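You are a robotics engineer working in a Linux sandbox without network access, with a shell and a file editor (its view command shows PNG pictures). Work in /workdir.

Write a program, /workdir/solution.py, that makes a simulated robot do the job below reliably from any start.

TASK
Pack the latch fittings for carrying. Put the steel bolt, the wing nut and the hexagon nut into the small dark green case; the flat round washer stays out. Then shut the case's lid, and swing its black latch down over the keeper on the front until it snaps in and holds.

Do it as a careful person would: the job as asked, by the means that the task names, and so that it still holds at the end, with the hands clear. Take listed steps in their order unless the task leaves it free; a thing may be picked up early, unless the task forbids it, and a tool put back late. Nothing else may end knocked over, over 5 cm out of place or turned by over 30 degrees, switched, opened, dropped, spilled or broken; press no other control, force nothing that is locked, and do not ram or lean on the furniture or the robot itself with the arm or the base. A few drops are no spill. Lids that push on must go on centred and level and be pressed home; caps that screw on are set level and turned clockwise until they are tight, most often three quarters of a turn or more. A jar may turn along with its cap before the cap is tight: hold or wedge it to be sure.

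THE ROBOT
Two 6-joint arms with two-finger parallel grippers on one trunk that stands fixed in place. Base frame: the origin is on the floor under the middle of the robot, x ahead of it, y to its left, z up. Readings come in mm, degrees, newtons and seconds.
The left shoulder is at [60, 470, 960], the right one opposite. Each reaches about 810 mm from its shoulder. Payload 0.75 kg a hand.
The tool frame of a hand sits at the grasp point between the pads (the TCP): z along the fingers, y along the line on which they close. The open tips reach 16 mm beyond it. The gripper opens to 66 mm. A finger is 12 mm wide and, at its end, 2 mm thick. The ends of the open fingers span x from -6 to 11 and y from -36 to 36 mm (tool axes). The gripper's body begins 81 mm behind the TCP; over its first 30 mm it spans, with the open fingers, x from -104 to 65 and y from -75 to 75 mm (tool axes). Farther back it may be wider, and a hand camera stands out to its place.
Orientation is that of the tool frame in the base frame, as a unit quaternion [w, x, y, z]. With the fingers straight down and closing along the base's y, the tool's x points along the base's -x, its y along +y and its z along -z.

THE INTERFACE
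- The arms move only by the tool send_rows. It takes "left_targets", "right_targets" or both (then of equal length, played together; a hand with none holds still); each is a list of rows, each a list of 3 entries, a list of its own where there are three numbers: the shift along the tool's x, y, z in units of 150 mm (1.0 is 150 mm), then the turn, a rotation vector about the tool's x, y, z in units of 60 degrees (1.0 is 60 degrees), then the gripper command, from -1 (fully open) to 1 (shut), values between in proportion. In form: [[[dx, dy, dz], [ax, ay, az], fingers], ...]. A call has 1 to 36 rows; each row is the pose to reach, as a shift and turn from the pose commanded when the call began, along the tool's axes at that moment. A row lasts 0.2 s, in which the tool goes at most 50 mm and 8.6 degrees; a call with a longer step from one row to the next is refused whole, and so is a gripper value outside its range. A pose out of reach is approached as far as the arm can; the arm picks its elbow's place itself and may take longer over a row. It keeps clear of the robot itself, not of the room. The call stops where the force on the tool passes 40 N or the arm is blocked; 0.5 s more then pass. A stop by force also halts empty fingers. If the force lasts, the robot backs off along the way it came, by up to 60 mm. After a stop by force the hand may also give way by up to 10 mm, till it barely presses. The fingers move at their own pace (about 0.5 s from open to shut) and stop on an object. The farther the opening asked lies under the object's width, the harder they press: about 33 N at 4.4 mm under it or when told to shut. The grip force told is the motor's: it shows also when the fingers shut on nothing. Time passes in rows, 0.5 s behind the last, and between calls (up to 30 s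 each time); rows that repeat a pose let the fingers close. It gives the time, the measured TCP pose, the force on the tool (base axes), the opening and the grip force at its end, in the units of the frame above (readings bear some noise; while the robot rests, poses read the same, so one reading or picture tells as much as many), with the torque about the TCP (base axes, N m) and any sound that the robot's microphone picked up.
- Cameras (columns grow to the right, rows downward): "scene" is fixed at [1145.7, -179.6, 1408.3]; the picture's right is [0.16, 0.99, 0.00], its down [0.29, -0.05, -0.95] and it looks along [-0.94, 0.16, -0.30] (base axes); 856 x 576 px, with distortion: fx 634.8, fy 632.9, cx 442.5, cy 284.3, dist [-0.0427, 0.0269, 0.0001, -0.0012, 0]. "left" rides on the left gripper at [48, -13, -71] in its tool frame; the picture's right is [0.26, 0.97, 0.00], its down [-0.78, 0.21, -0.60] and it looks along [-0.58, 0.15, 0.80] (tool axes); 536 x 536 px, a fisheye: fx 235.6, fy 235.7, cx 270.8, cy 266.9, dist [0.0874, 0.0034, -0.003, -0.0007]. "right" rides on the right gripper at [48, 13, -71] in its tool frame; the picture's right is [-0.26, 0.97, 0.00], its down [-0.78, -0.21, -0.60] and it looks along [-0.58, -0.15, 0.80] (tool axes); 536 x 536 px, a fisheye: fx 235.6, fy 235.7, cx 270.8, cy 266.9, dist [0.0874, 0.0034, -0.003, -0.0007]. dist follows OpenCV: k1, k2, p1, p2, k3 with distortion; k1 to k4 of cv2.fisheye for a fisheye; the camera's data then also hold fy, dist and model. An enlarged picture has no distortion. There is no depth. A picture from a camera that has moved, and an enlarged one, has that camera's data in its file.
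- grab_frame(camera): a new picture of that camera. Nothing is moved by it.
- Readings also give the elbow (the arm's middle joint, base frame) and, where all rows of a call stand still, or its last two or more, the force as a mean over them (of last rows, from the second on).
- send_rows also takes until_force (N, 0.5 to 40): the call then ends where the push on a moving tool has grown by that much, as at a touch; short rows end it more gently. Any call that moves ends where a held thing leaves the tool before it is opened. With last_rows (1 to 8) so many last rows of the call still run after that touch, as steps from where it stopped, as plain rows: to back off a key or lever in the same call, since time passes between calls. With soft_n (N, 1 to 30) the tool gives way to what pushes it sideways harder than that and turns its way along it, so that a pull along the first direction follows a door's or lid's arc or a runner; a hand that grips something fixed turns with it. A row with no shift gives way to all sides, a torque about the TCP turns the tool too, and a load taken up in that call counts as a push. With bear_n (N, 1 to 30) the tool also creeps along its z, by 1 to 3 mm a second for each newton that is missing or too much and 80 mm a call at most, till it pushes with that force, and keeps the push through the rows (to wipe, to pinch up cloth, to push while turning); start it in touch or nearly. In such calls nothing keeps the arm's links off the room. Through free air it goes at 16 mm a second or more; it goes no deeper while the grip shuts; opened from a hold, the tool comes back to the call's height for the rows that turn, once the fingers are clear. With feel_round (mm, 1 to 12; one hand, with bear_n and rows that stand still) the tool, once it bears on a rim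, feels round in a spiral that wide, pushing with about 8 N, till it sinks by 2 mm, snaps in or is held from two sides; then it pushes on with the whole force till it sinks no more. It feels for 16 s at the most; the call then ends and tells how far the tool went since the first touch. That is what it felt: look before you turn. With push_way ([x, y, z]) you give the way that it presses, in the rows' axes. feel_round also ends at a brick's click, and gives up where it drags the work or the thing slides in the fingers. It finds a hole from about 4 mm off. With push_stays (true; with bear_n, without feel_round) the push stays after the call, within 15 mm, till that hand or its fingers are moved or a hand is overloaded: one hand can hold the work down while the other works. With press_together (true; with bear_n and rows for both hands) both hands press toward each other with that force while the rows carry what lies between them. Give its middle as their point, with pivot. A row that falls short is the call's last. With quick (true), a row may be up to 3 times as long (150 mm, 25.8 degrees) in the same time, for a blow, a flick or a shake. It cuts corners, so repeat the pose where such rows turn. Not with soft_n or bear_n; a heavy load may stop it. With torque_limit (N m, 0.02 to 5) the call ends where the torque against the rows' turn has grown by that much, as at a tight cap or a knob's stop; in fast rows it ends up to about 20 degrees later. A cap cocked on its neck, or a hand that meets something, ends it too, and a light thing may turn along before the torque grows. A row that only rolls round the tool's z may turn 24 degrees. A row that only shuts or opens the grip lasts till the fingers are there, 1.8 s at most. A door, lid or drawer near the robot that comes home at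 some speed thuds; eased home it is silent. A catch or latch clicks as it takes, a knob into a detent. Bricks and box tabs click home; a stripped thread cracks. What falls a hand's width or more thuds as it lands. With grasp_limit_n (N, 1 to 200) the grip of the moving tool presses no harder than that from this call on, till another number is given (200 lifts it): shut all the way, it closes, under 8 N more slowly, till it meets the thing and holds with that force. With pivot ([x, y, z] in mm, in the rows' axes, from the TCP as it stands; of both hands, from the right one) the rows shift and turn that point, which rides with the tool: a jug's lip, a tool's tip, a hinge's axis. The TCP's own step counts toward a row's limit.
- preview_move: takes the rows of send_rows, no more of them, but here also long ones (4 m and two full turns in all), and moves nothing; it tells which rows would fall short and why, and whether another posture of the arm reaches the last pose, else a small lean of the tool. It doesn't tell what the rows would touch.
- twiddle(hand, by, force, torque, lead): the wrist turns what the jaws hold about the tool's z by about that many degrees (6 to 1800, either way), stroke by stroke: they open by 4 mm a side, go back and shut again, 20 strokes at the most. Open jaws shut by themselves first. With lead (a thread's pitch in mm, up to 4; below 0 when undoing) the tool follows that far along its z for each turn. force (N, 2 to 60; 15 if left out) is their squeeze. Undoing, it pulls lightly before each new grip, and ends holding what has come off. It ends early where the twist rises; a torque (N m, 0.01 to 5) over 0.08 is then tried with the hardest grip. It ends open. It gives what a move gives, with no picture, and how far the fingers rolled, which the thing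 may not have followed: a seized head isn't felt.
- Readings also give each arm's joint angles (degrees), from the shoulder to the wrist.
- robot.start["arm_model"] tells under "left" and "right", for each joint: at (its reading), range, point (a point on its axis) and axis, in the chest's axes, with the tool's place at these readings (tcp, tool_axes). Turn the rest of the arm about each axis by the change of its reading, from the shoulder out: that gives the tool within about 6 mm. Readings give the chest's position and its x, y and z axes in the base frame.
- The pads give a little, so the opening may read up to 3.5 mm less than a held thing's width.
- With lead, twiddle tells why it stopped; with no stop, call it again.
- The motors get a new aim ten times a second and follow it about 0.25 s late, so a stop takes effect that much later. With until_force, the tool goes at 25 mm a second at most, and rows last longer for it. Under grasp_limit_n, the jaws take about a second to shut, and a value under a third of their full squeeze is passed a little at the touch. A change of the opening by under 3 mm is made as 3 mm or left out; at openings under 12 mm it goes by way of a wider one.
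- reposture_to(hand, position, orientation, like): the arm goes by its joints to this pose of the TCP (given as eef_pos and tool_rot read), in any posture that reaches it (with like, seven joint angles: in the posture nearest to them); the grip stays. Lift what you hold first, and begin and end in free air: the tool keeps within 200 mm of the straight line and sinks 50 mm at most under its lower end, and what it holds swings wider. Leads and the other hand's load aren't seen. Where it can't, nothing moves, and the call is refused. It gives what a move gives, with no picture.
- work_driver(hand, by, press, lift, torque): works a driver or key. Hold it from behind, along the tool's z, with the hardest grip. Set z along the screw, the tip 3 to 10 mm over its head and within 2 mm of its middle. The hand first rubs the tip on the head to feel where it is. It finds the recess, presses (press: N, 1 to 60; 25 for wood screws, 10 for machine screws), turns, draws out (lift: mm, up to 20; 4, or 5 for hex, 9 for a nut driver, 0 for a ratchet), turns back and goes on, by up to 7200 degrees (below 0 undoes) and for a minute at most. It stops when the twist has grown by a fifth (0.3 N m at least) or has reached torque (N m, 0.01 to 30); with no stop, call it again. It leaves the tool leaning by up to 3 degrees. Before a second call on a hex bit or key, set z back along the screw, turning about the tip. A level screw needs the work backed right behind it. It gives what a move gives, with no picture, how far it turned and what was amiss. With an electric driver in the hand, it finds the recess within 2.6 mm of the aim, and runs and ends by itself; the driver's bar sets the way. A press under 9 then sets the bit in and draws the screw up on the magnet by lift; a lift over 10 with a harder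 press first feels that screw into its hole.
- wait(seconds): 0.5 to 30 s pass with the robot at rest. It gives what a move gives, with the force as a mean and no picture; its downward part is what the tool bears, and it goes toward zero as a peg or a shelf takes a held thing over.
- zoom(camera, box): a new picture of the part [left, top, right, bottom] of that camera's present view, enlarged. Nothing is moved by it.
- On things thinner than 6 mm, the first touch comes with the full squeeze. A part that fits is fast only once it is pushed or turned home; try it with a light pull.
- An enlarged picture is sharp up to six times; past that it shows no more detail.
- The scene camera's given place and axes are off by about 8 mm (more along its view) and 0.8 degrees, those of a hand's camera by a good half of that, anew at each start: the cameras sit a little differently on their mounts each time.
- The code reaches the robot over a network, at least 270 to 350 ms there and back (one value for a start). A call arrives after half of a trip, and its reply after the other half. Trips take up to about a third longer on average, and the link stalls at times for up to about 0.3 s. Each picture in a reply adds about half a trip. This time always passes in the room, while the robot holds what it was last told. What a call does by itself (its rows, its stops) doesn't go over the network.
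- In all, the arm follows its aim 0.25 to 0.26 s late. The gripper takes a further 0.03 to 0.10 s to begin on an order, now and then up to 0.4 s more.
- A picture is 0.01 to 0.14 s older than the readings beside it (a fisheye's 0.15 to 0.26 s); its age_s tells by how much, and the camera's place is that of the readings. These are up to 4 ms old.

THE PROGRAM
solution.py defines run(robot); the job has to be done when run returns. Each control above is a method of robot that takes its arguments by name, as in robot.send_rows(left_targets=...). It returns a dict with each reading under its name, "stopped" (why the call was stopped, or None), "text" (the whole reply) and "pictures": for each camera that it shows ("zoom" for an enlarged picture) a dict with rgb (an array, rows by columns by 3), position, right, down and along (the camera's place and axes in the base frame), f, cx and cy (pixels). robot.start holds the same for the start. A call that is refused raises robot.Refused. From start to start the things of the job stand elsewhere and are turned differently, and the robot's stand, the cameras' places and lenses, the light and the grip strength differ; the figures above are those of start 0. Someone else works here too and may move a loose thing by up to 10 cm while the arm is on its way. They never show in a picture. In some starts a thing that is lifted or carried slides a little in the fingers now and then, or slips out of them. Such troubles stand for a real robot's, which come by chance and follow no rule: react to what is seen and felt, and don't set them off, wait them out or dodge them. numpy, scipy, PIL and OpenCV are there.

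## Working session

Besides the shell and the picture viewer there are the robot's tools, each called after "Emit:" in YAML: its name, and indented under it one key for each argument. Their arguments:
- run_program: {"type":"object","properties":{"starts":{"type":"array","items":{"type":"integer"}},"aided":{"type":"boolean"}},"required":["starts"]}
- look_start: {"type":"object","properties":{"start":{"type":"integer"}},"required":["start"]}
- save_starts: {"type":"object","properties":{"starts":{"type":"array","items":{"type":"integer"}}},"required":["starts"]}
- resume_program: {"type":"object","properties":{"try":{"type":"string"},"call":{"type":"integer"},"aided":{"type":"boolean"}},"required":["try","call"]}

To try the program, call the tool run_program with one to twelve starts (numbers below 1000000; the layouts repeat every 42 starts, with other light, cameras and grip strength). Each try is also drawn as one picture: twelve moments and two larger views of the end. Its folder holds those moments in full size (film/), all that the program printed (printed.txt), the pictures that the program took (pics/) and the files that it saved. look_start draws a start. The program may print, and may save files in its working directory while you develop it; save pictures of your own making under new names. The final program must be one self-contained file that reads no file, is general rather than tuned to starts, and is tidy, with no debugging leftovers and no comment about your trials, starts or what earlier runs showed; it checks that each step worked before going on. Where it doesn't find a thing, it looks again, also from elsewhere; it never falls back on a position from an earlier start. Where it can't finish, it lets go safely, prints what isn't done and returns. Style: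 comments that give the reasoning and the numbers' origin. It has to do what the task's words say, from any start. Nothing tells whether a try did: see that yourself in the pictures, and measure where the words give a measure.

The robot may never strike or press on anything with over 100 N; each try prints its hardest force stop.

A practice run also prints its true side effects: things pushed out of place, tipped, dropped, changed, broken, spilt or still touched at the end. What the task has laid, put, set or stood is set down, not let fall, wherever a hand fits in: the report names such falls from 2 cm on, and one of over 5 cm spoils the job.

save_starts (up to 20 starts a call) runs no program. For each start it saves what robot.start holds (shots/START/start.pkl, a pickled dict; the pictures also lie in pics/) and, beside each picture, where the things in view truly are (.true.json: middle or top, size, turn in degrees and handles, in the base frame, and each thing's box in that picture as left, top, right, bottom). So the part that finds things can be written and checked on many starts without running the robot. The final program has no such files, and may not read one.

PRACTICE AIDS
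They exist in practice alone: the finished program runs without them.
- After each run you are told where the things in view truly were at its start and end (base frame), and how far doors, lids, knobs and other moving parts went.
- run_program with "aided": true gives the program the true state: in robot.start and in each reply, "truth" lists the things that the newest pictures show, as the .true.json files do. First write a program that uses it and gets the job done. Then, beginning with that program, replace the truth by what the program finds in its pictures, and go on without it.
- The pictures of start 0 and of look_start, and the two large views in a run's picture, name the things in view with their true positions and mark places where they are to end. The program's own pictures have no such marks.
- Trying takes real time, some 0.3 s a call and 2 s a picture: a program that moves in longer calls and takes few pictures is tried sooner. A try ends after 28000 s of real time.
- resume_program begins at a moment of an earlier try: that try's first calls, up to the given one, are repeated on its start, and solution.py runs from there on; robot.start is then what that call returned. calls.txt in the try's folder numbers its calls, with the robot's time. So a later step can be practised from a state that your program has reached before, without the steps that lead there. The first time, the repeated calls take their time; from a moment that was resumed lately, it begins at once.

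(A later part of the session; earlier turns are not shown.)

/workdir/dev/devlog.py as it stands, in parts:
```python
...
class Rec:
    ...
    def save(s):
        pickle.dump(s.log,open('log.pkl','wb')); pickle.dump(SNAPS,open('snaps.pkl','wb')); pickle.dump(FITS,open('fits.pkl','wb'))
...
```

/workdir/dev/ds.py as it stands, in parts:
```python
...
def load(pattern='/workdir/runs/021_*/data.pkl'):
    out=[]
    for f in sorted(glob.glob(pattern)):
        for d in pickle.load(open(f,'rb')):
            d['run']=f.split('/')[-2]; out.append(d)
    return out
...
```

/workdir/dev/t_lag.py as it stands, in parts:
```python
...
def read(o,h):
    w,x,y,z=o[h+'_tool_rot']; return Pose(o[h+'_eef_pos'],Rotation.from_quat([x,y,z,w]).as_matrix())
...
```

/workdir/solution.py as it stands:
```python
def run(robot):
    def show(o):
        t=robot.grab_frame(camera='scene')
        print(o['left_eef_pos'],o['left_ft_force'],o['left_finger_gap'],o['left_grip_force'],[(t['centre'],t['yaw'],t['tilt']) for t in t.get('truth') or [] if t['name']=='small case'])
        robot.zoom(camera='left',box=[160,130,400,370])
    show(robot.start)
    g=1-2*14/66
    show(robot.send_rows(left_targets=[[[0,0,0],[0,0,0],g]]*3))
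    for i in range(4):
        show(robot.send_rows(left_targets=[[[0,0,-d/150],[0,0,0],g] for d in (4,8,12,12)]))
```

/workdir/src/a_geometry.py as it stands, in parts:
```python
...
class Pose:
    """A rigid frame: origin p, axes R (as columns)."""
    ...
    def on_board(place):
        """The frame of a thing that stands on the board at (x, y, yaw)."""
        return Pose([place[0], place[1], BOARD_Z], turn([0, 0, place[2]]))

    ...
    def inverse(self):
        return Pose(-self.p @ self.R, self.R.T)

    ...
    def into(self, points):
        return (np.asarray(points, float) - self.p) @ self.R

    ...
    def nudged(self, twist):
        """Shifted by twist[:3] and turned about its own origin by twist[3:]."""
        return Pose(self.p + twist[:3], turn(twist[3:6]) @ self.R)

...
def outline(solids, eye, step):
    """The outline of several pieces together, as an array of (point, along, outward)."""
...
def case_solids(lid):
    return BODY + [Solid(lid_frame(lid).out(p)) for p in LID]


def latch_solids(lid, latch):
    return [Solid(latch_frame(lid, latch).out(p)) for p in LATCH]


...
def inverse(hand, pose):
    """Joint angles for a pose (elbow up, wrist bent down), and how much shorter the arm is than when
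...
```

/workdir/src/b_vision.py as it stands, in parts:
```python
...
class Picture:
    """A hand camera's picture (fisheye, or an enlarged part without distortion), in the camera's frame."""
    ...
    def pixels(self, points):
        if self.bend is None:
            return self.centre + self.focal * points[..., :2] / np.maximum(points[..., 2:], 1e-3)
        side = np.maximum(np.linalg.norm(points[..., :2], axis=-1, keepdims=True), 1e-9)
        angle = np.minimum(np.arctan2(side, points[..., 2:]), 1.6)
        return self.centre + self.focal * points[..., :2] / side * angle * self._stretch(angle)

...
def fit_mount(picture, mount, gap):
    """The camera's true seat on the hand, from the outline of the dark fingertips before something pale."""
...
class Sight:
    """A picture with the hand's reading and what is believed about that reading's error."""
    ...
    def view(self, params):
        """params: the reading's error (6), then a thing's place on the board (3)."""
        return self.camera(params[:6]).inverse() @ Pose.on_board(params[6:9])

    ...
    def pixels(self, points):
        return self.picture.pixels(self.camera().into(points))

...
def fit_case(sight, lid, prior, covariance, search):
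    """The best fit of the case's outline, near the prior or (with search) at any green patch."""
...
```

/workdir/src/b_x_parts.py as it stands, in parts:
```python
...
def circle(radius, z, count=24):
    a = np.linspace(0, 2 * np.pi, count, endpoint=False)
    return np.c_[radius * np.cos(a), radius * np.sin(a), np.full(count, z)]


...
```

View /workdir/pics/hook.png

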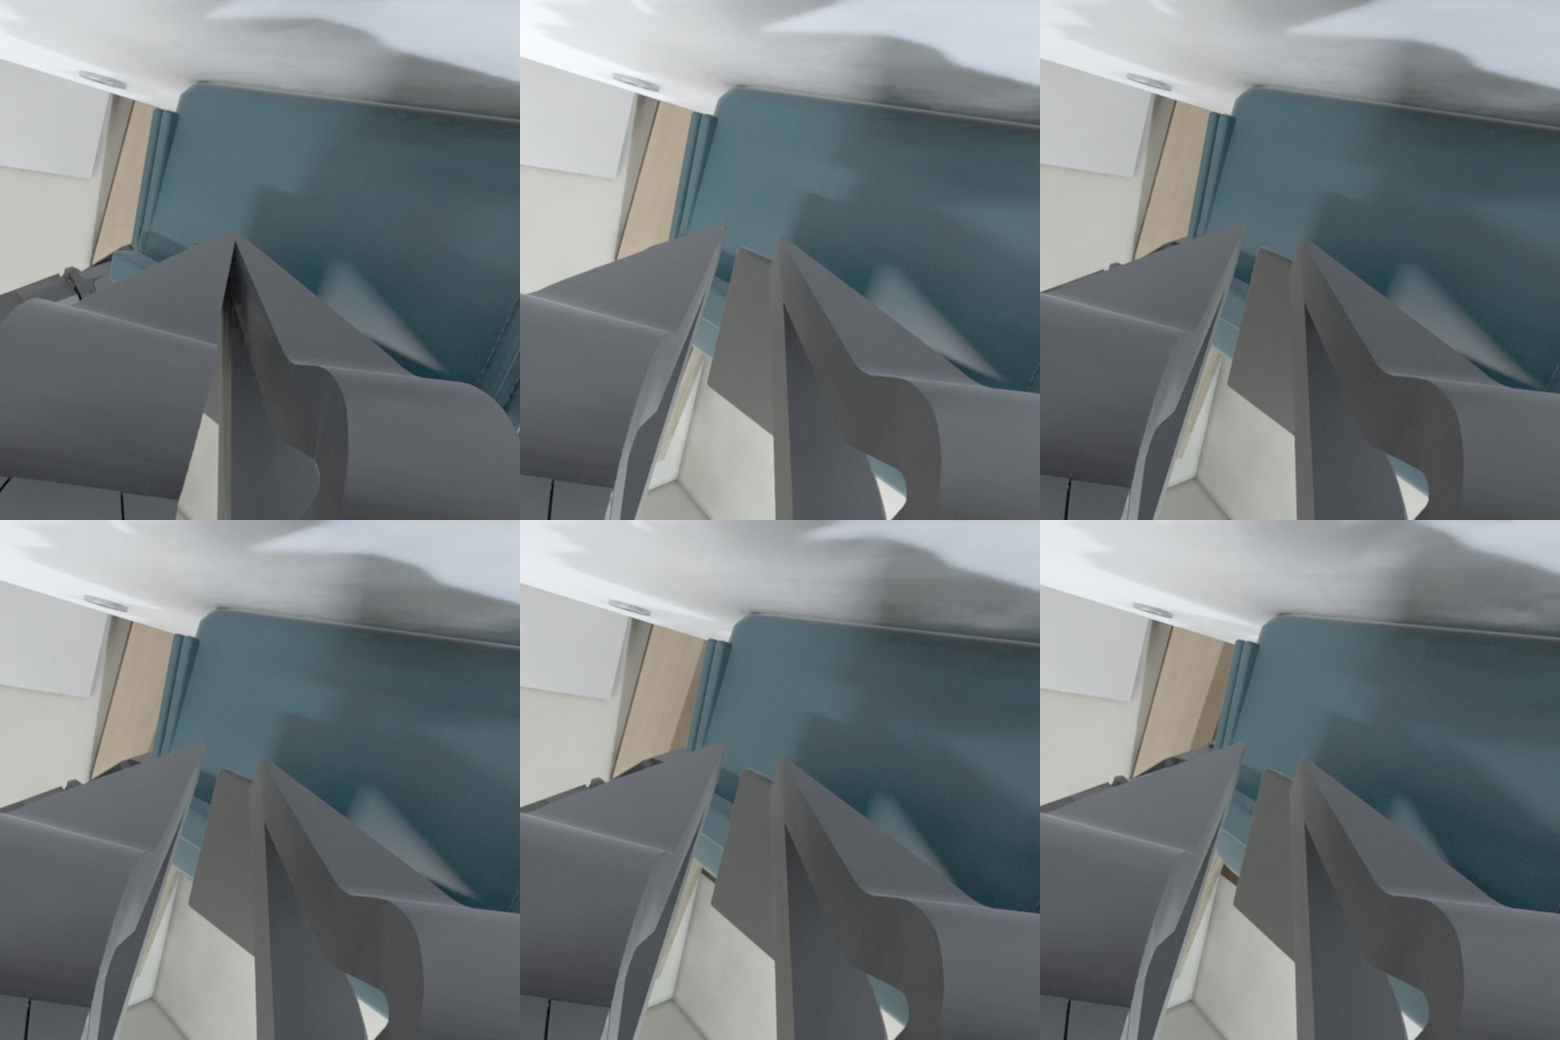

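```bash
cd /workdir && cat src/b_vision.py; cat runs/040_start1021/pics/172_left.json; ls runs/037_start1021/pics | tr '\n' ' '
```

```text
# ---------------------------------------------------------------------------
# Pictures, and fitting a model's edges to them
# ---------------------------------------------------------------------------

class Picture:
    """A hand camera's picture (fisheye, or an enlarged part without distortion), in the camera's frame."""

    def __init__(self, data):
        self.rgb = np.asarray(data["rgb"], np.float32)
        self.focal = np.array([data["f"], data.get("fy", data["f"])], float)
        self.centre = np.array([data["cx"], data["cy"]], float)
        self.bend = np.array(data["dist"], float) if data.get("model") == "fisheye" else None
        axes = np.array([data["right"], data["down"], data["along"]], float).T
        self.told = Pose(data["position"], Rotation.from_matrix(axes).as_matrix())
        self.size = np.array(self.rgb.shape[1::-1])

    def _stretch(self, angle):
        return 1 + sum(k * angle ** (2 * i + 2) for i, k in enumerate(self.bend))

    def pixels(self, points):
        if self.bend is None:
            return self.centre + self.focal * points[..., :2] / np.maximum(points[..., 2:], 1e-3)
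        side = np.maximum(np.linalg.norm(points[..., :2], axis=-1, keepdims=True), 1e-9)
        angle = np.minimum(np.arctan2(side, points[..., 2:]), 1.6)
        return self.centre + self.focal * points[..., :2] / side * angle * self._stretch(angle)

    def rays(self, pixels):
        xy = (np.asarray(pixels, float) - self.centre) / self.focal
        if self.bend is None:
            return unit(np.concatenate([xy, np.ones_like(xy[..., :1])], -1))
        angle = radius = np.maximum(np.linalg.norm(xy, axis=-1, keepdims=True), 1e-9)
        for _ in range(8):
            angle = radius / self._stretch(angle)
        return np.concatenate([xy / radius * np.sin(angle), np.cos(angle)], -1)

    def shows(self, pixels, border=4):
        inside = np.all((pixels > border) & (pixels < self.size - 1 - border), axis=-1)
        if self.bend is not None:       # the fisheye's round image ends 1.21 focal lengths from its middle
            inside &= np.linalg.norm(pixels - self.centre, axis=-1) < 1.21 * self.focal[0] - border
        return inside


def sample(image, pixels):
    pixels = np.asarray(pixels, np.float32)
    if pixels.size == 0:
        return np.zeros(pixels.shape[:-1] + image.shape[2:], image.dtype)
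    rows = pixels.reshape(-1, pixels.shape[-2], 2)
    values = cv2.remap(image, rows, None, cv2.INTER_LINEAR, borderMode=cv2.BORDER_REPLICATE)
    return values.reshape(pixels.shape[:-1] + image.shape[2:])


def blurred(image, sigma):
    return cv2.GaussianBlur(image, (0, 0), sigma)


def drawn(picture, view, edges):
    """Pixels of edge points and their outward directions; `view` takes the model into the camera's frame."""
    at = picture.pixels(view.out(edges[:, 0]))
    along = unit(picture.pixels(view.out(edges[:, 0] + 0.1 * edges[:, 1])) - at)
    normal = along[:, ::-1] * [1, -1]
    outward = picture.pixels(view.out(edges[:, 0] + 0.1 * edges[:, 2])) - at
    return at, normal * np.sign(np.sum(normal * outward, 1))[:, None]


class Fit:
    """Fits parameters so that a model's edges lie on a picture's edges, within a Gaussian prior.

    view_of(params) is the model's frame as the camera sees it, edges_of(params) gives its visible
    edges, and strength(pixels, normals) tells how much a place looks like such an edge (over 1: it
    does). The search across each edge narrows through `reaches` (pixels). Neighbouring edge points
    err together, so all of them count as no more than `worth` measurements.
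    """

    def __init__(self, picture, view_of, edges_of, strength, prior, covariance, start, reaches, worth=40):
        self.params = np.array(start, float)
        self.covariance, self.found, self.seen, self.surprise = covariance, 0, 0, np.inf
        weight = np.linalg.inv(covariance)
        for reach in reaches:
            edges = edges_of(self.params)
            if len(edges) < 10:
                self.found = 0
                return
            at, normal = drawn(picture, view_of(self.params), edges)
            steps = np.linspace(-reach, reach, 8 * int(np.ceil(min(reach, 6))) + 1)
            score = strength(at[:, None] + steps[:, None] * normal[:, None], normal[:, None])
            best = (score * (1 - 0.4 * (steps / reach) ** 2)).argmax(1)
            miss = steps[best]
            visible = picture.shows(at)
            usable = visible & (score.max(1) > 1) & (np.abs(miss) < reach)
            slope = np.stack([np.sum((picture.pixels(view_of(self.params + d).out(edges[:, 0])) - at) * normal, 1)
                              for d in 0.01 * np.eye(len(prior))], 1) / 0.01
            trust = min(1.0, worth / max(usable.sum(), 1)) / (0.25 * reach) ** 2
            change = np.zeros(len(prior))
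            for _ in range(4):
                w = trust * usable / (1 + ((miss - slope @ change) / (0.4 * reach)) ** 2) ** 2
                self.covariance = np.linalg.inv(weight + slope.T @ (slope * w[:, None]))
                change = self.covariance @ (slope.T @ (w * miss) + weight @ (prior - self.params))
            self.params += change
            on_edge = usable & (np.abs(miss - slope @ change) < 0.5 * reach)
            self.found, self.seen = int(on_edge.sum()), int(visible.sum())
        self.surprise = float((self.params - prior) @ weight @ (self.params - prior))

    @property
    def share(self):
        return self.found / max(self.seen, 1)


def grid(*axes):
    return np.stack(np.meshgrid(*axes, indexing="ij"), -1).reshape(-1, len(axes))


def fit_mount(picture, mount, gap):
    """The camera's true seat on the hand, from the outline of the dark fingertips before something pale."""
    gray = blurred(picture.rgb.mean(2), 0.7)
    tips = finger_solids(gap, FINGER[:2])

    def edges_of(params):
        edges = outline(tips, mount.p + params[:3], 1.0)
        return edges[edges[:, 0, 2] > -20]      # not the cut end of the model

    def strength(at, normal):
        return (sample(gray, at + normal) - sample(gray, at - normal)) / 15

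    shifts = grid(*[np.arange(-14, 14.1, step) for step in (1, 1, 2)])
    edges = edges_of(np.zeros(6))[::3]
    inside, outside = (sample(np.log(gray + 15), picture.pixels(mount.into(edges[:, 0] + d * edges[:, 2] - shifts[:, None])))
                       for d in (-1.2, 1.2))
    start = np.r_[shifts[np.clip(outside - inside, -0.5, 0.5).sum(1).argmax()], 0, 0, 0]
    spread = np.array([4, 4, 4, 0.3, 0.3, 0.3])     # the mounting tolerance that the robot's data sheet gives
    return Fit(picture, lambda params: mount.nudged(params).inverse(), edges_of, strength,
               np.zeros(6), np.diag(spread ** 2), start, (6, 4, 3, 2, 2))


class Sight:
    """A picture with the hand's reading and what is believed about that reading's error."""

    def __init__(self, picture, reading, mount, gap, error, covariance):
        self.picture, self.reading, self.mount, self.gap = picture, reading, mount, gap
        self.error, self.covariance = error, covariance
        self.fingers = finger_solids(gap, FINGER + [0, -1.5, 1.5, -1.5, 1.5]) + [Solid(box(-30, 30, -80, 80, -110, -64))]

    def camera(self, error=None):
        return self.reading.nudged(self.error if error is None else error) @ self.mount

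    def view(self, params):
        """params: the reading's error (6), then a thing's place on the board (3)."""
        return self.camera(params[:6]).inverse() @ Pose.on_board(params[6:9])

    def past_fingers(self, points):
        """Which points (camera frame) the hand itself doesn't hide."""
        return first_entry(self.fingers, self.mount.p, self.mount.out(points)) > 1

    def board_points(self, pixels, height=0.0):
        camera = self.camera()
        rays = self.picture.rays(pixels) @ camera.R.T
        return camera.p + rays * (camera.p[2] - BOARD_Z - height) / np.maximum(-rays[..., 2:], 0.02)

    def pixels(self, points):
        return self.picture.pixels(self.camera().into(points))

    def per_mm(self, point):
        """Pixels to a millimetre at a point of an enlarged picture, which is stretched off the camera's axis."""
        seen = self.camera().into(point)
        return self.picture.focal[0] * np.linalg.norm(seen) ** 0.5 / max(seen[2], 0.3 * np.linalg.norm(seen)) ** 1.5

    def board_colour(self):
        """The colour that the white board has in this picture; where it is hidden, that of the pale room."""
        at = self.pixels(grid(np.arange(280, 660, 12), np.arange(-330, 330, 12), [BOARD_Z]))
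        colours, everywhere = sample(self.picture.rgb, at[self.picture.shows(at)]), self.picture.rgb[::8, ::8].reshape(-1, 3)
        colours = colours[colours.sum(1) > 0.55 * np.percentile(everywhere.sum(1), 95)]
        colours = colours if len(colours) > 20 else everywhere
        level = colours.sum(1)
        return np.median(colours[level >= np.percentile(level, 60)], 0)

    def greenness(self, least=1.17):
        """1 on the case's blue-green, 0 on greys and wood, whatever the camera's colour cast. Green is to
        red as 1.4 to 1 on the case, but as little as 1.1 where it is seen aslant and mirrors the room."""
        white = self.board_colour()
        r, g, b = np.moveaxis(blurred(self.picture.rgb, 0.9) * white.mean() / white + 4, 2, 0)
        return np.clip((np.minimum(g, 1.15 * b) / r - least) / 0.2, 0, 1).astype(np.float32)


def case_starts(sight, green, solids, around, yaws, reach):
    """The likeliest places of the case near a guess: green inside its outline and none outside."""
    soft = blurred(green, 2.5)
    shifts = grid(*[np.arange(-reach, reach + 1, 6)] * 2, [0])
    found = []
    for yaw in yaws:
        frame = Pose.on_board([*around, yaw])
        edges = outline(solids, frame.into(sight.camera().p), 10)
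        inside, outside = (sight.pixels(frame.out(edges[:, 0] + d * edges[:, 2]) + shifts[:, None]) for d in (-7, 7))
        score = ((sample(soft, inside) - sample(soft, outside)) * sight.picture.shows(inside)).sum(1)
        found.append((score.max(), [*(around + shifts[score.argmax(), :2]), yaw]))
    return [place for _, place in sorted(found, reverse=True)[:2]]


def fit_case(sight, lid, prior, covariance, search):
    """The best fit of the case's outline, near the prior or (with search) at any green patch."""
    picture, solids = sight.picture, case_solids(lid)
    green, faint, tone = sight.greenness(), sight.greenness(1.07), np.sqrt(blurred(picture.rgb, 0.6))

    def edges_of(params):
        view = sight.view(params)
        edges = outline(solids, view.inverse().p, 3.0)
        return edges[sight.past_fingers(view.out(edges[:, 0]))]

    def strength(at, normal):
        ends_here = np.clip(sample(faint, at - 3 * normal) - sample(faint, at + 2.5 * normal), 0, 0.6)
        return 5 * ends_here * np.linalg.norm(sample(tone, at + 0.75 * normal) - sample(tone, at - 0.75 * normal), axis=-1)

    if search:
        joined = cv2.morphologyEx((green > 0.6).astype(np.uint8), cv2.MORPH_OPEN, np.ones((5, 5)))
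        _, _, stats, middles = cv2.connectedComponentsWithStats(cv2.dilate(joined, np.ones((9, 9))))
        patches = [i for i in 1 + np.argsort(-stats[1:, cv2.CC_STAT_AREA])[:3] if stats[i, cv2.CC_STAT_AREA] > 800]
        starts = [place for i in patches for place in case_starts(
            sight, green, solids, sight.board_points(middles[i], RIM_Z)[:2] - [30, 0], np.arange(-40, 41, 8), 130)]
    else:
        starts = [prior[6:]] + case_starts(sight, green, solids, prior[6:8], [prior[8]], 24)
    fits = [Fit(picture, sight.view, edges_of, strength, prior, covariance, np.r_[prior[:6], start],
                (14, 10, 8, 6, 4, 3, 2, 2)) for start in starts]
    return max(fits, key=lambda fit: fit.found, default=None)
{"position": [303.2, -121.5, 949.8], "right": [0.679, 0.689, -0.2535], "down": [-0.046, 0.3846, 0.922], "along": [0.7326, -0.6144, 0.2929], "f": 235.6, "cx": 270.8, "cy": 266.9, "fy": 235.7, "dist": [0.0874, 0.0034, -0.003, -0.0007], "model": "fisheye", "age_s": 0.189}000_left.json 000_left.png 000_right.json 000_right.png 000_scene.json 000_scene.png 002_right.json 002_right.png 005_right.json 005_right.png 006_zoom.json 006_zoom.png 007_zoom.json 007_zoom.png 008_zoom.json 008_zoom.png 010_zoom.json 010_zoom.png 011_zoom.json 011_zoom.png 012_zoom.json 012_zoom.png 014_zoom.json 014_zoom.png 017_right.json 017_right.png 019_right.json 019_right.png 021_right.json 021_right.png 025_left.json 025_left.png 026_zoom.json 026_zoom.png 028_zoom.json 028_zoom.png 029_zoom.json 029_zoom.png 030_zoom.json 030_zoom.png 032_zoom.json 032_zoom.png 035_left.json 035_left.png 040_zoom.json 040_zoom.png 057_right.json 057_right.png 069_zoom.json 069_zoom.png 070_right.json 070_right.png 071_zoom.json 071_zoom.png 072_zoom.json 072_zoom.png 074_zoom.json 074_zoom.png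 078_left.json 078_left.png 079_zoom.json 079_zoom.png 080_zoom.json 080_zoom.png 081_zoom.json 081_zoom.png 082_zoom.json 082_zoom.png 084_zoom.json 084_zoom.png 088_zoom.json 088_zoom.png 100_right.json 100_right.png 107_zoom.json 107_zoom.png 117_right.json 117_right.png 128_right.json 128_right.png 129_zoom.json 129_zoom.png 133_right.json 133_right.png 135_right.json 135_right.png 142_right.json 142_right.png 145_right.json 145_right.png 150_left.json 150_left.png 153_left.json 153_left.png 
```

```bash
cd /workdir && cat src/*.py > dev/lib.py && cat > dev/t_hook.py <<'EOF'
import sys,json,numpy as np
sys.path.insert(0,'/workdir/dev')
from lib import *
from PIL import Image
np.set_printoptions(precision=1,suppress=True,linewidth=200)
def pic(f):
    d=json.load(open(f+'.json')); d['rgb']=np.array(Image.open(f+'.png').convert('RGB')); return Picture(d)
def P(p,q):
    w,x,y,z=q; return Pose(p,Rotation.from_quat([x,y,z,w]).as_matrix())
reading=P([366.7,-175.7,972.6],[0.53,0.335,0.739,-0.248])
p=pic('/workdir/runs/040_start1021/pics/172_left')
mount=reading.inverse()@p.told
print(mount.p)
f=fit_mount(pic('/workdir/runs/037_start1021/pics/035_left'),mount,66); print(f.params,f.found,f.seen)
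mount=mount.nudged(f.params)
cov=np.diag(np.r_[12,12,12,4,4,4,0.5,0.5,0.5]**2)
s=Sight(p,reading,mount,0,np.zeros(6),cov[:6,:6])
for yaw in (10,):
  for x0 in (437,):
    fit=fit_case(s,0,np.r_[np.zeros(6),x0,-182,yaw],cov,False); print(fit.params,fit.found,fit.seen)
tool=Pose.on_board(fit.params[6:]).inverse()@reading.nudged(fit.params[:6])
print('tip',tool.out(TIP)); print(tool.R.round(2))
c=tool.into(box(-71,-67.3,-16,16,43,43)[::2]); print('latch lower corners in tool',c)
print(tool.into([[-69,16,z] for z in (43,50,57)]))
im=p.rgb.astype(np.uint8).copy(); im=(255*(im/255)**.55).astype(np.uint8); im=cv2.resize(im,None,fx=2,fy=2)
v=s.view(fit.params)
for sol,col in ((case_solids(0),(255,255,0)),(latch_solids(0,0),(255,0,0))):
    for q in p.pixels(v.out(outline(sol,v.inverse().p,1)[:,0])): cv2.circle(im,tuple((2*q+.5).astype(int)),1,col,-1)
Image.fromarray(im).save('/workdir/pics/hook.png')
EOF
python dev/t_hook.py
```

```text
[ 47.8 -12.5 -71. ]
[10.1  1.  -7.4 -0.  -0.2 -0.1] 182 182
[ -14.    -7.5    0.2    0.8   -3.5   -1.6  437.  -182.    10. ] 114 151
tip [-76.1   1.5  42.5]
[[-0.1  0.9  0.5]
 [ 0.3  0.5 -0.8]
 [-1.   0.  -0.3]]
latch lower corners in tool [[-0.9 -4.  32.8]
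 [ 7.8 11.5  6.3]
 [-1.3 -0.8 34.6]
 [ 7.5 14.8  8. ]]
[[ 7.6 13.3  7.2]
 [ 0.9 13.6  5.2]
 [-5.8 13.9  3.2]]
```

View /workdir/pics/hook.png

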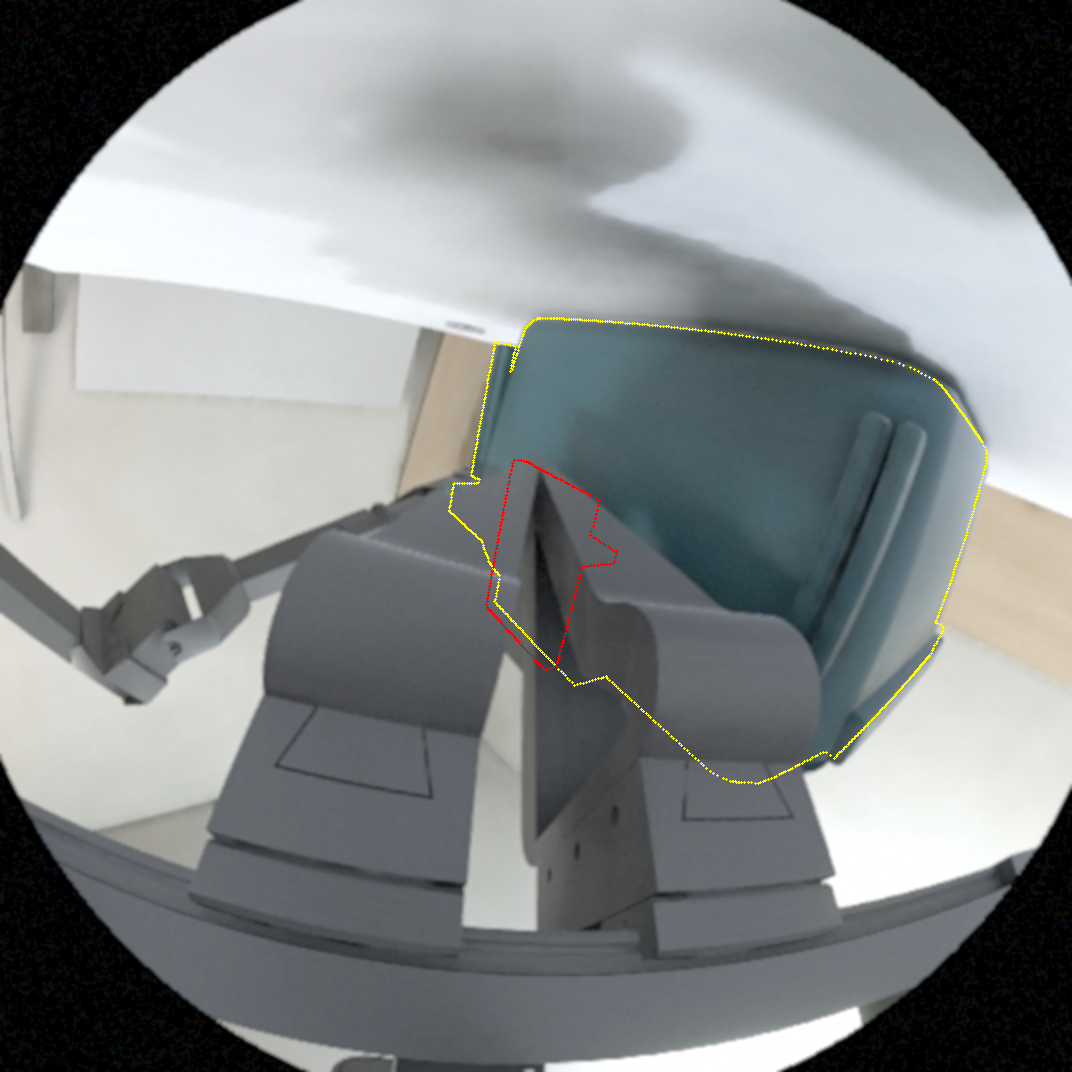

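```bash
cd /workdir && cat > dev/probe_t.py <<'EOF'
import numpy as np
from scipy.spatial.transform import Rotation
MOVES=%s
def run(robot):
    w,x,y,z=robot.start['left_tool_rot']; R=Rotation.from_quat([x,y,z,w]).as_matrix()
    def show(o):
        t=robot.grab_frame(camera='scene')
        print(o['left_eef_pos'],o['left_ft_force'],o['left_finger_gap'],[(t['centre'],t['yaw'],t['tilt']) for t in t.get('truth') or [] if t['name']=='small case'])
    show(robot.start)
    for m in MOVES:
        show(robot.send_rows(left_targets=[[(R.T@np.array(m)*s/150).tolist(),[0,0,0],1] for s in (.33,.66,1,1)]))
EOF
python - <<'EOF'
t=open('/workdir/dev/probe_t.py').read()
open('/workdir/solution.py','w').write(t%"[[0,0,-8],[0,0,-8],[-15,0,0],[-15,0,0],[-15,0,0]]")
EOF
```

```text
(no output)
```

Emit:
resume_program:
  try: "037_start1021"
  call: 133
  aided: true

```text
start 1021: the program ran to its end; ended at 360 s after 11 calls; force stops 0; side effects: bit case latch1 is still touched; picture: runs/046_start1021/film.png
truly, at the start (base frame, mm): bolt middle [256.0, 72.0, 930.0], turned 147.0 degrees; small case middle [475.0, -212.0, 958.0], turned -92.0 degrees; wing nut middle [242.0, -279.0, 931.0], turned 27.0 degrees; nut middle [352.0, 60.0, 925.0], turned -42.0 degrees; small case lid middle [578.0, -216.0, 1054.0], turned to 105.0 degrees (shut 0.0, open 105.0); small case latch middle [596.0, -217.0, 1139.0], turned to 80.0 degrees (shut 0.0, open 80.0); glue spreader middle [525.0, 405.0, 1021.0], turned -65.0 degrees; washer middle [450.0, -360.0, 922.0], turned -90.0 degrees; cut-off glue bottle middle [525.0, 405.0, 885.0], turned -90.0 degrees; laminate chip middle [340.0, -515.0, 751.0], turned -30.0 degrees; used sanding disc middle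 [485.0, 255.0, 851.0], turned -90.0 degrees; grinder pad middle [485.0, 255.0, 844.0], turned to 0.0 degrees (shut 0.0, open 360.0); laminate chip middle [440.0, 425.0, 751.0], turned 30.0 degrees; laminate chip middle [425.0, 335.0, 751.0], turned -65.0 degrees; staple gun lever middle [523.0, 742.0, 878.0], turned to -0.0 degrees (shut 0.0, open 24.0)
truly, at the end (base frame, mm): small case middle [444.0, -189.0, 963.0], turned -83.0 degrees; small case lid middle [445.0, -189.0, 1019.0], turned to -0.0 degrees (shut 0.0, open 105.0); small case latch middle [375.0, -198.0, 985.0], turned to 0.3 degrees (shut 0.0, open 80.0); laminated sleeve middle [433.0, -173.0, 835.0], turned -86.0 degrees; washer middle [450.0, -360.0, 922.0], turned -90.0 degrees; laminate chip middle [340.0, -515.0, 751.0], turned -30.0 degrees; laminate chip middle [670.0, -550.0, 751.0], turned 50.0 degrees
truly, parts that move: small case lid turns from 0 (shut) to 105 (open) degrees: 105 at the start, -0 to 105 on the way, -0 at the end; small case latch turns from 0 (shut) to 80 (open) degrees: 80 at the start, 0.2 to 80 on the way, 0.3 at the end; grinder pad turns from 0 (shut) to 360 (open) degrees: 0 at the start, 0 to 0 on the way, 0 at the end; staple gun lever turns from 0 (shut) to 24 (open) degrees: -0 at the start, -0 to -0 on the way, -0 at the end
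[408.3, -178.9, 972.4] [-3.9, 7.3, -0.2] 0.0 [([480.0, -202.0, 958.0], -93.0, 0)]
[407.8, -179.8, 975.5] [-1.6, 1.7, 2.8] 0.0 [([480.0, -202.0, 960.0], -92.0, 1)]
[408.0, -180.1, 976.1] [-0.2, -2.8, 3.4] 0.0 [([480.0, -202.0, 960.0], -92.0, 2)]
[403.3, -177.8, 970.6] [10.9, -15.7, -1.5] 0.0 [([476.0, -198.0, 960.0], -90.0, 2)]
[389.9, -177.1, 970.6] [11.5, -16.3, -0.9] 0.0 [([462.0, -192.0, 960.0], -86.0, 2)]
[373.0, -178.4, 969.1] [10.1, -16.8, -0.7] 0.0 [([445.0, -189.0, 963.0], -83.0, 5)]
```

```bash
cd /workdir && cat > dev/t_sq.py <<'EOF'
import glob,re,sys,pickle,numpy as np
sys.path.insert(0,'/workdir/dev')
from lib import *
np.set_printoptions(precision=0,suppress=True,linewidth=200)
for d in sorted(glob.glob('/workdir/runs/03[1-8]_start*')):
    try: t=open(d+'/notes.txt').read()
    except: continue
    L=[l for l in t.split('\n') if ' squeeze ' in l]
    if not L: continue
    rows=[]
    for l in L:
        m=re.match(r'\[(\d+) p\d+\]\s+squeeze (\d+) \(array\(\[([^\]]*)\]',l)
        rows.append((int(m[1]),int(m[2]),[float(x) for x in m[3].split(',')]))
    log=pickle.load(open(d+'/log.pkl','rb')); S=pickle.load(open(d+'/snaps.pkl','rb'))
    lat=[l for l in t.split('\n') if '] latch ' in l][-1]; back=lat.split()[3]; h='left' if back=='right' else 'right'
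    c=rows[0][0]; o=log[c][2]; w,x,y,z=o[h+'_tool_rot']; R=Rotation.from_quat([x,y,z,w]).as_matrix()
    case=Pose.on_board(S[c]['mean'][:3]); R=case.R.T@R; s=1 if h=='left' else -1
    az=np.degrees(np.arctan2(R[1,2],R[0,2]))*s; tilt=np.degrees(np.arccos(-R[2,2]))
    print(d[-14:],h[0],'az',round(az),'tilt',round(tilt),'q4',round(o[h+'_joint angles'][5]),'F',rows[-1][1],'n',len(rows),'z',np.array([r[2][2] for r in rows]),'y',np.array([rows[0][2][1],rows[-1][2][1]])*s)
EOF
python dev/t_sq.py
```

```text
uns/031_start1 l az -2 tilt 61 q4 46 F 26 n 6 z [48. 51. 50. 50. 48. 47.] y [ 4. 24.]
ns/031_start32 r az -22 tilt 67 q4 55 F 21 n 5 z [43. 39. 39. 39. 38.] y [ 2. 15.]
ns/032_start13 l az -44 tilt 72 q4 21 F 21 n 5 z [48. 43. 43. 43. 42.] y [ 0. 14.]
ns/032_start19 l az -4 tilt 63 q4 73 F 26 n 6 z [44. 46. 46. 44. 42. 38.] y [ 3. 17.]
ns/032_start21 l az -9 tilt 67 q4 55 F 21 n 5 z [48. 47. 48. 47. 41.] y [ 3. 17.]
ns/032_start22 l az 0 tilt 64 q4 70 F 21 n 5 z [45. 45. 47. 46. 43.] y [ 3. 15.]
ns/032_start26 r az -15 tilt 65 q4 51 F 15 n 4 z [49. 47. 48. 45.] y [ 2. 11.]
ns/032_start33 r az 0 tilt 59 q4 68 F 21 n 5 z [47. 48. 49. 46. 44.] y [-1.  9.]
ns/032_start34 l az 0 tilt 61 q4 57 F 21 n 5 z [48. 48. 49. 48. 47.] y [ 2. 13.]
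ns/032_start35 r az 0 tilt 62 q4 75 F 26 n 6 z [45. 47. 46. 46. 43. 41.] y [ 5. 17.]
ns/032_start38 l az 1 tilt 60 q4 44 F 36 n 8 z [50. 48. 49. 50. 49. 47. 46. 43.] y [ 2. 27.]
ns/032_start40 r az 3 tilt 62 q4 63 F 21 n 5 z [46. 46. 48. 46. 44.] y [ 4. 15.]
ns/032_start41 r az 3 tilt 62 q4 65 F 26 n 6 z [47. 47. 49. 48. 46. 44.] y [ 4. 16.]
uns/032_start8 r az -6 tilt 59 q4 68 F 21 n 5 z [43. 45. 45. 44. 39.] y [ 2. 13.]
ns/033_start11 l az 1 tilt 63 q4 54 F 26 n 6 z [50. 51. 53. 52. 49. 46.] y [-4.  9.]
ns/033_start12 l az 2 tilt 61 q4 74 F 21 n 5 z [45. 49. 48. 47. 46.] y [-3.  8.]
ns/033_start14 r az -7 tilt 64 q4 67 F 21 n 5 z [47. 45. 46. 46. 40.] y [-7.  5.]
ns/033_start15 r az 1 tilt 62 q4 52 F 21 n 5 z [49. 48. 49. 49. 46.] y [-3.  8.]
ns/033_start16 r az 1 tilt 64 q4 71 F 21 n 5 z [47. 44. 45. 44. 41.] y [-3.  8.]
ns/033_start18 l az 2 tilt 59 q4 62 F 26 n 6 z [48. 47. 49. 48. 45. 43.] y [-4.  9.]
uns/033_start2 r az 1 tilt 60 q4 66 F 26 n 6 z [48. 47. 49. 47. 45. 41.] y [-4.  8.]
ns/033_start20 r az 2 tilt 62 q4 62 F 15 n 4 z [50. 49. 49. 48.] y [-5.  4.]
ns/033_start24 l az 2 tilt 62 q4 48 F 15 n 4 z [46. 44. 44. 41.] y [0. 9.]
uns/033_start5 r az 2 tilt 59 q4 71 F 15 n 4 z [46. 46. 47. 43.] y [-3.  6.]
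uns/033_start6 l az -1 tilt 62 q4 57 F 21 n 5 z [47. 48. 49. 49. 47.] y [-2.  8.]
uns/033_start7 l az -2 tilt 65 q4 65 F 26 n 6 z [46. 47. 48. 48. 44. 42.] y [-2. 13.]
ns/034_start27 r az 2 tilt 62 q4 77 F 21 n 5 z [48. 47. 47. 47. 41.] y [-4.  7.]
ns/034_start28 r az -1 tilt 62 q4 68 F 15 n 4 z [45. 47. 47. 44.] y [-1.  7.]
ns/034_start29 r az 3 tilt 61 q4 68 F 21 n 5 z [48. 48. 49. 49. 43.] y [-3.  8.]
ns/034_start30 r az 4 tilt 63 q4 76 F 26 n 6 z [45. 45. 46. 46. 43. 37.] y [-4. 10.]
ns/034_start31 l az 0 tilt 61 q4 66 F 15 n 4 z [47. 46. 47. 45.] y [-5.  3.]
ns/034_start35 r az 1 tilt 62 q4 76 F 21 n 5 z [42. 42. 44. 43. 38.] y [-3.  8.]
ns/034_start36 r az -12 tilt 64 q4 61 F 15 n 4 z [44. 45. 46. 44.] y [-5.  6.]
ns/034_start37 r az -1 tilt 63 q4 56 F 21 n 5 z [47. 47. 48. 48. 45.] y [-3.  8.]
ns/034_start38 l az 1 tilt 60 q4 44 F 31 n 7 z [48. 46. 48. 47. 46. 45. 43.] y [-3. 15.]
ns/034_start39 r az 1 tilt 60 q4 56 F 26 n 6 z [46. 44. 46. 46. 44. 44.] y [-4.  8.]
ns/034_start40 r az 4 tilt 61 q4 64 F 21 n 5 z [46. 45. 47. 46. 42.] y [-4.  7.]
ns/034_start51 l az -2 tilt 61 q4 68 F 26 n 6 z [47. 47. 47. 47. 46. 44.] y [-4.  9.]
uns/035_start0 r az 1 tilt 60 q4 68 F 26 n 8 z [48. 45. 49. 47. 48. 48. 45. 41.] y [-4.  9.]
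ns/035_start10 l az -2 tilt 59 q4 71 F 26 n 8 z [53. 55. 51. 51. 52. 53. 50. 47.] y [-9.  3.]
ns/035_start23 r az 0 tilt 63 q4 77 F 21 n 7 z [45. 46. 44. 44. 44. 44. 38.] y [-3.  8.]
ns/035_start25 r az 1 tilt 62 q4 64 F 15 n 6 z [45. 42. 45. 44. 43. 42.] y [-6.  3.]
ns/036_start15 r az 1 tilt 62 q4 53 F 21 n 7 z [45. 42. 49. 46. 48. 46. 43.] y [-3.  6.]
ns/036_start23 r az 0 tilt 62 q4 72 F 21 n 7 z [43. 45. 44. 45. 45. 45. 41.] y [-2. 10.]
ns/036_start25 r az 0 tilt 61 q4 59 F 21 n 7 z [47. 49. 48. 49. 50. 48. 46.] y [ 3. 11.]
ns/036_start58 r az 1 tilt 63 q4 70 F 21 n 7 z [43. 41. 42. 39. 39. 38. 37.] y [-1. 12.]
/038_start1009 l az -1 tilt 61 q4 54 F 21 n 5 z [47. 46. 48. 48. 46.] y [-2.  8.]
/038_start1021 l az -47 tilt 73 q4 16 F 26 n 6 z [40. 40. 39. 39. 38. 37.] y [-1. 10.]
/038_start1030 l az -4 tilt 63 q4 67 F 15 n 4 z [47. 45. 47. 43.] y [-4.  6.]
```

```bash
cd /workdir && python - <<'EOF'
t=open('/workdir/dev/probe_t.py').read()
open('/workdir/solution.py','w').write(t%"[[3,-8,8],[3,-8,8],[0,-5,5],[-15,0,0],[-15,0,0],[-15,0,0]]")
EOF
```

```text
(no output)
```

Emit:
resume_program:
  try: "037_start1021"
  call: 133
  aided: true

```text
start 1021: the program ran to its end; ended at 362 s after 13 calls; force stops 0; side effects: bit case latch1 is still touched; picture: runs/047_start1021/film.png
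truly, at the start (base frame, mm): bolt middle [256.0, 72.0, 930.0], turned 147.0 degrees; small case middle [475.0, -212.0, 958.0], turned -92.0 degrees; wing nut middle [242.0, -279.0, 931.0], turned 27.0 degrees; nut middle [352.0, 60.0, 925.0], turned -42.0 degrees; small case lid middle [578.0, -216.0, 1054.0], turned to 105.0 degrees (shut 0.0, open 105.0); small case latch middle [596.0, -217.0, 1139.0], turned to 80.0 degrees (shut 0.0, open 80.0); glue spreader middle [525.0, 405.0, 1021.0], turned -65.0 degrees; washer middle [450.0, -360.0, 922.0], turned -90.0 degrees; cut-off glue bottle middle [525.0, 405.0, 885.0], turned -90.0 degrees; laminate chip middle [340.0, -515.0, 751.0], turned -30.0 degrees; used sanding disc middle [485.0, 255.0, 851.0], turned -90.0 degrees; grinder pad middle [485.0, 255.0, 844.0], turned to 0.0 degrees (shut 0.0, open 360.0); laminate chip middle [440.0, 425.0, 751.0], turned 30.0 degrees; laminate chip middle [425.0, 335.0, 751.0], turned -65.0 degrees; staple gun lever middle [523.0, 742.0, 878.0], turned to -0.0 degrees (shut 0.0, open 24.0)
truly, at the end (base frame, mm): small case middle [446.0, -206.0, 959.0], turned -79.0 degrees; small case lid middle [452.0, -205.0, 1016.0], turned to 0.3 degrees (shut 0.0, open 105.0); small case latch middle [379.0, -218.0, 988.0], turned to 0.1 degrees (shut 0.0, open 80.0); laminated sleeve middle [433.0, -173.0, 835.0], turned -86.0 degrees; washer middle [450.0, -360.0, 922.0], turned -90.0 degrees; laminate chip middle [340.0, -515.0, 751.0], turned -30.0 degrees; laminate chip middle [670.0, -550.0, 751.0], turned 50.0 degrees
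truly, parts that move: small case lid turns from 0 (shut) to 105 (open) degrees: 105 at the start, -0 to 105 on the way, 0.3 at the end; small case latch turns from 0 (shut) to 80 (open) degrees: 80 at the start, 0.1 to 80 on the way, 0.1 at the end; grinder pad turns from 0 (shut) to 360 (open) degrees: 0 at the start, 0 to 0 on the way, 0 at the end; staple gun lever turns from 0 (shut) to 24 (open) degrees: -0 at the start, -0 to -0 on the way, -0 at the end
[408.3, -178.9, 972.4] [-3.9, 7.3, -0.2] 0.0 [([480.0, -202.0, 958.0], -93.0, 0)]
[408.3, -186.8, 989.5] [-8.3, 19.7, 4.5] 0.0 [([479.0, -205.0, 966.0], -89.0, 7)]
[409.5, -194.3, 995.4] [-10.0, 23.9, 2.8] 0.0 [([479.0, -210.0, 968.0], -87.0, 10)]
[409.1, -200.8, 1002.2] [-9.3, 26.1, 2.0] 0.0 [([478.0, -214.0, 972.0], -85.0, 13)]
[403.1, -199.9, 985.3] [6.3, -18.2, -5.5] 0.0 [([475.0, -213.0, 964.0], -85.0, 5)]
[389.9, -200.8, 974.2] [9.6, -25.4, -10.2] 0.0 [([461.0, -206.0, 959.0], -79.0, 0)]
[375.1, -200.0, 973.5] [9.7, -25.4, -9.3] 0.0 [([446.0, -206.0, 959.0], -79.0, 0)]
```

```bash
cd /workdir && cat > solution.py <<'EOF'
import numpy as np
from scipy.spatial.transform import Rotation
def run(robot):
    def rot(h):
        w,x,y,z=robot.start[h+'_tool_rot']; return Rotation.from_quat([x,y,z,w]).as_matrix()
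    def show(o):
        t=robot.grab_frame(camera='scene')
        print(o['left_eef_pos'],o['left_ft_force'],[(t['centre'],t['yaw'],t['tilt']) for t in t.get('truth') or [] if t['name']=='small case'])
    show(robot.start)
    for m,b in (([-35,10,0],[25,0,0]),([-20,0,0],[5,0,0]),([-20,0,0],[0,0,0])):
        show(robot.send_rows(**{h+'_targets':[[(rot(h).T@np.array(v)*s/150).tolist(),[0,0,0],g] for s in (.2,.4,.6,.8,1,1)] for h,v,g in (('left',m,1),('right',b,-1))}))
EOF
```

```text
(no output)
```

Emit:
resume_program:
  try: "037_start1021"
  call: 131
  aided: true

```text
start 1021: the program ran to its end; ended at 353 s after 7 calls; force stops 0; side effects: bit case lid is still touched; picture: runs/048_start1021/film.png
truly, at the start (base frame, mm): bolt middle [256.0, 72.0, 930.0], turned 147.0 degrees; small case middle [475.0, -212.0, 958.0], turned -92.0 degrees; wing nut middle [242.0, -279.0, 931.0], turned 27.0 degrees; nut middle [352.0, 60.0, 925.0], turned -42.0 degrees; small case lid middle [578.0, -216.0, 1054.0], turned to 105.0 degrees (shut 0.0, open 105.0); small case latch middle [596.0, -217.0, 1139.0], turned to 80.0 degrees (shut 0.0, open 80.0); glue spreader middle [525.0, 405.0, 1021.0], turned -65.0 degrees; washer middle [450.0, -360.0, 922.0], turned -90.0 degrees; cut-off glue bottle middle [525.0, 405.0, 885.0], turned -90.0 degrees; laminate chip middle [340.0, -515.0, 751.0], turned -30.0 degrees; used sanding disc middle [485.0, 255.0, 851.0], turned -90.0 degrees; grinder pad middle [485.0, 255.0, 844.0], turned to 0.0 degrees (shut 0.0, open 360.0); laminate chip middle [440.0, 425.0, 751.0], turned 30.0 degrees; laminate chip middle [425.0, 335.0, 751.0], turned -65.0 degrees; staple gun lever middle [523.0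, 742.0, 878.0], turned to -0.0 degrees (shut 0.0, open 24.0)
truly, at the end (base frame, mm): small case middle [495.0, -185.0, 958.0], turned -101.0 degrees; small case lid middle [500.0, -186.0, 1015.0], turned to -0.0 degrees (shut 0.0, open 105.0); small case latch middle [426.0, -172.0, 988.0], turned to 5.8 degrees (shut 0.0, open 80.0); laminated sleeve middle [433.0, -173.0, 835.0], turned -86.0 degrees; washer middle [450.0, -360.0, 922.0], turned -90.0 degrees; laminate chip middle [340.0, -515.0, 751.0], turned -30.0 degrees; laminate chip middle [670.0, -550.0, 751.0], turned 50.0 degrees; used sanding disc middle [485.0, 255.0, 851.0], turned -90.0 degrees; grinder pad middle [485.0, 255.0, 844.0], turned to 0.0 degrees (shut 0.0, open 360.0)
truly, parts that move: small case lid turns from 0 (shut) to 105 (open) degrees: 105 at the start, -0 to 105 on the way, -0 at the end; small case latch turns from 0 (shut) to 80 (open) degrees: 80 at the start, 3.9 to 80 on the way, 5.8 at the end; grinder pad turns from 0 (shut) to 360 (open) degrees: 0 at the start, 0 to 0 on the way, 0 at the end; staple gun lever turns from 0 (shut) to 24 (open) degrees: -0 at the start, -0 to -0 on the way, -0 at the end
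[408.6, -181.9, 972.8] [-13.0, -13.7, -0.3] [([483.0, -206.0, 958.0], -93.0, 0)]
[421.9, -147.2, 966.1] [8.2, -19.2, -7.1] [([494.0, -186.0, 958.0], -101.0, 0)]
[408.8, -143.6, 965.2] [10.3, -19.3, -6.8] [([495.0, -185.0, 958.0], -101.0, 0)]
[387.8, -146.6, 964.6] [9.1, -21.4, -6.7] [([495.0, -185.0, 958.0], -101.0, 0)]
```

Emit:
resume_program:
  try: "037_start1021"
  call: 132
  aided: true

```text
start 1021: the program ran to its end; ended at 354 s after 7 calls; force stops 0; side effects: bit case lid is still touched; picture: runs/049_start1021/film.png
truly, at the start (base frame, mm): bolt middle [256.0, 72.0, 930.0], turned 147.0 degrees; small case middle [475.0, -212.0, 958.0], turned -92.0 degrees; wing nut middle [242.0, -279.0, 931.0], turned 27.0 degrees; nut middle [352.0, 60.0, 925.0], turned -42.0 degrees; small case lid middle [578.0, -216.0, 1054.0], turned to 105.0 degrees (shut 0.0, open 105.0); small case latch middle [596.0, -217.0, 1139.0], turned to 80.0 degrees (shut 0.0, open 80.0); glue spreader middle [525.0, 405.0, 1021.0], turned -65.0 degrees; washer middle [450.0, -360.0, 922.0], turned -90.0 degrees; cut-off glue bottle middle [525.0, 405.0, 885.0], turned -90.0 degrees; laminate chip middle [340.0, -515.0, 751.0], turned -30.0 degrees; used sanding disc middle [485.0, 255.0, 851.0], turned -90.0 degrees; grinder pad middle [485.0, 255.0, 844.0], turned to 0.0 degrees (shut 0.0, open 360.0); laminate chip middle [440.0, 425.0, 751.0], turned 30.0 degrees; laminate chip middle [425.0, 335.0, 751.0], turned -65.0 degrees; staple gun lever middle [523.0, 742.0, 878.0], turned to -0.0 degrees (shut 0.0, open 24.0)
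truly, at the end (base frame, mm): small case middle [494.0, -176.0, 958.0], turned -103.0 degrees; small case lid middle [499.0, -177.0, 1015.0], turned to -0.0 degrees (shut 0.0, open 105.0); small case latch middle [427.0, -161.0, 987.0], turned to -0.0 degrees (shut 0.0, open 80.0); laminated sleeve middle [433.0, -173.0, 835.0], turned -86.0 degrees; washer middle [450.0, -360.0, 922.0], turned -90.0 degrees; laminate chip middle [340.0, -515.0, 751.0], turned -30.0 degrees; used sanding disc middle [485.0, 255.0, 851.0], turned -90.0 degrees; grinder pad middle [485.0, 255.0, 844.0], turned to 0.0 degrees (shut 0.0, open 360.0); laminate chip middle [670.0, -550.0, 751.0], turned 50.0 degrees
truly, parts that move: small case lid turns from 0 (shut) to 105 (open) degrees: 105 at the start, -0 to 105 on the way, -0 at the end; small case latch turns from 0 (shut) to 80 (open) degrees: 80 at the start, -0 to 80 on the way, -0 at the end; grinder pad turns from 0 (shut) to 360 (open) degrees: 0 at the start, 0 to 0 on the way, 0 at the end; staple gun lever turns from 0 (shut) to 24 (open) degrees: -0 at the start, -0 to -0 on the way, -0 at the end
[409.1, -180.5, 971.8] [-14.5, -23.7, -0.3] [([482.0, -203.0, 958.0], -92.0, 0)]
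[422.4, -143.8, 968.9] [2.9, -19.3, -4.8] [([495.0, -182.0, 958.0], -103.0, 0)]
[421.2, -133.9, 958.9] [11.3, -20.3, -7.2] [([494.0, -176.0, 958.0], -103.0, 0)]
[401.5, -137.7, 958.6] [9.1, -19.7, -6.9] [([494.0, -176.0, 958.0], -103.0, 0)]
```

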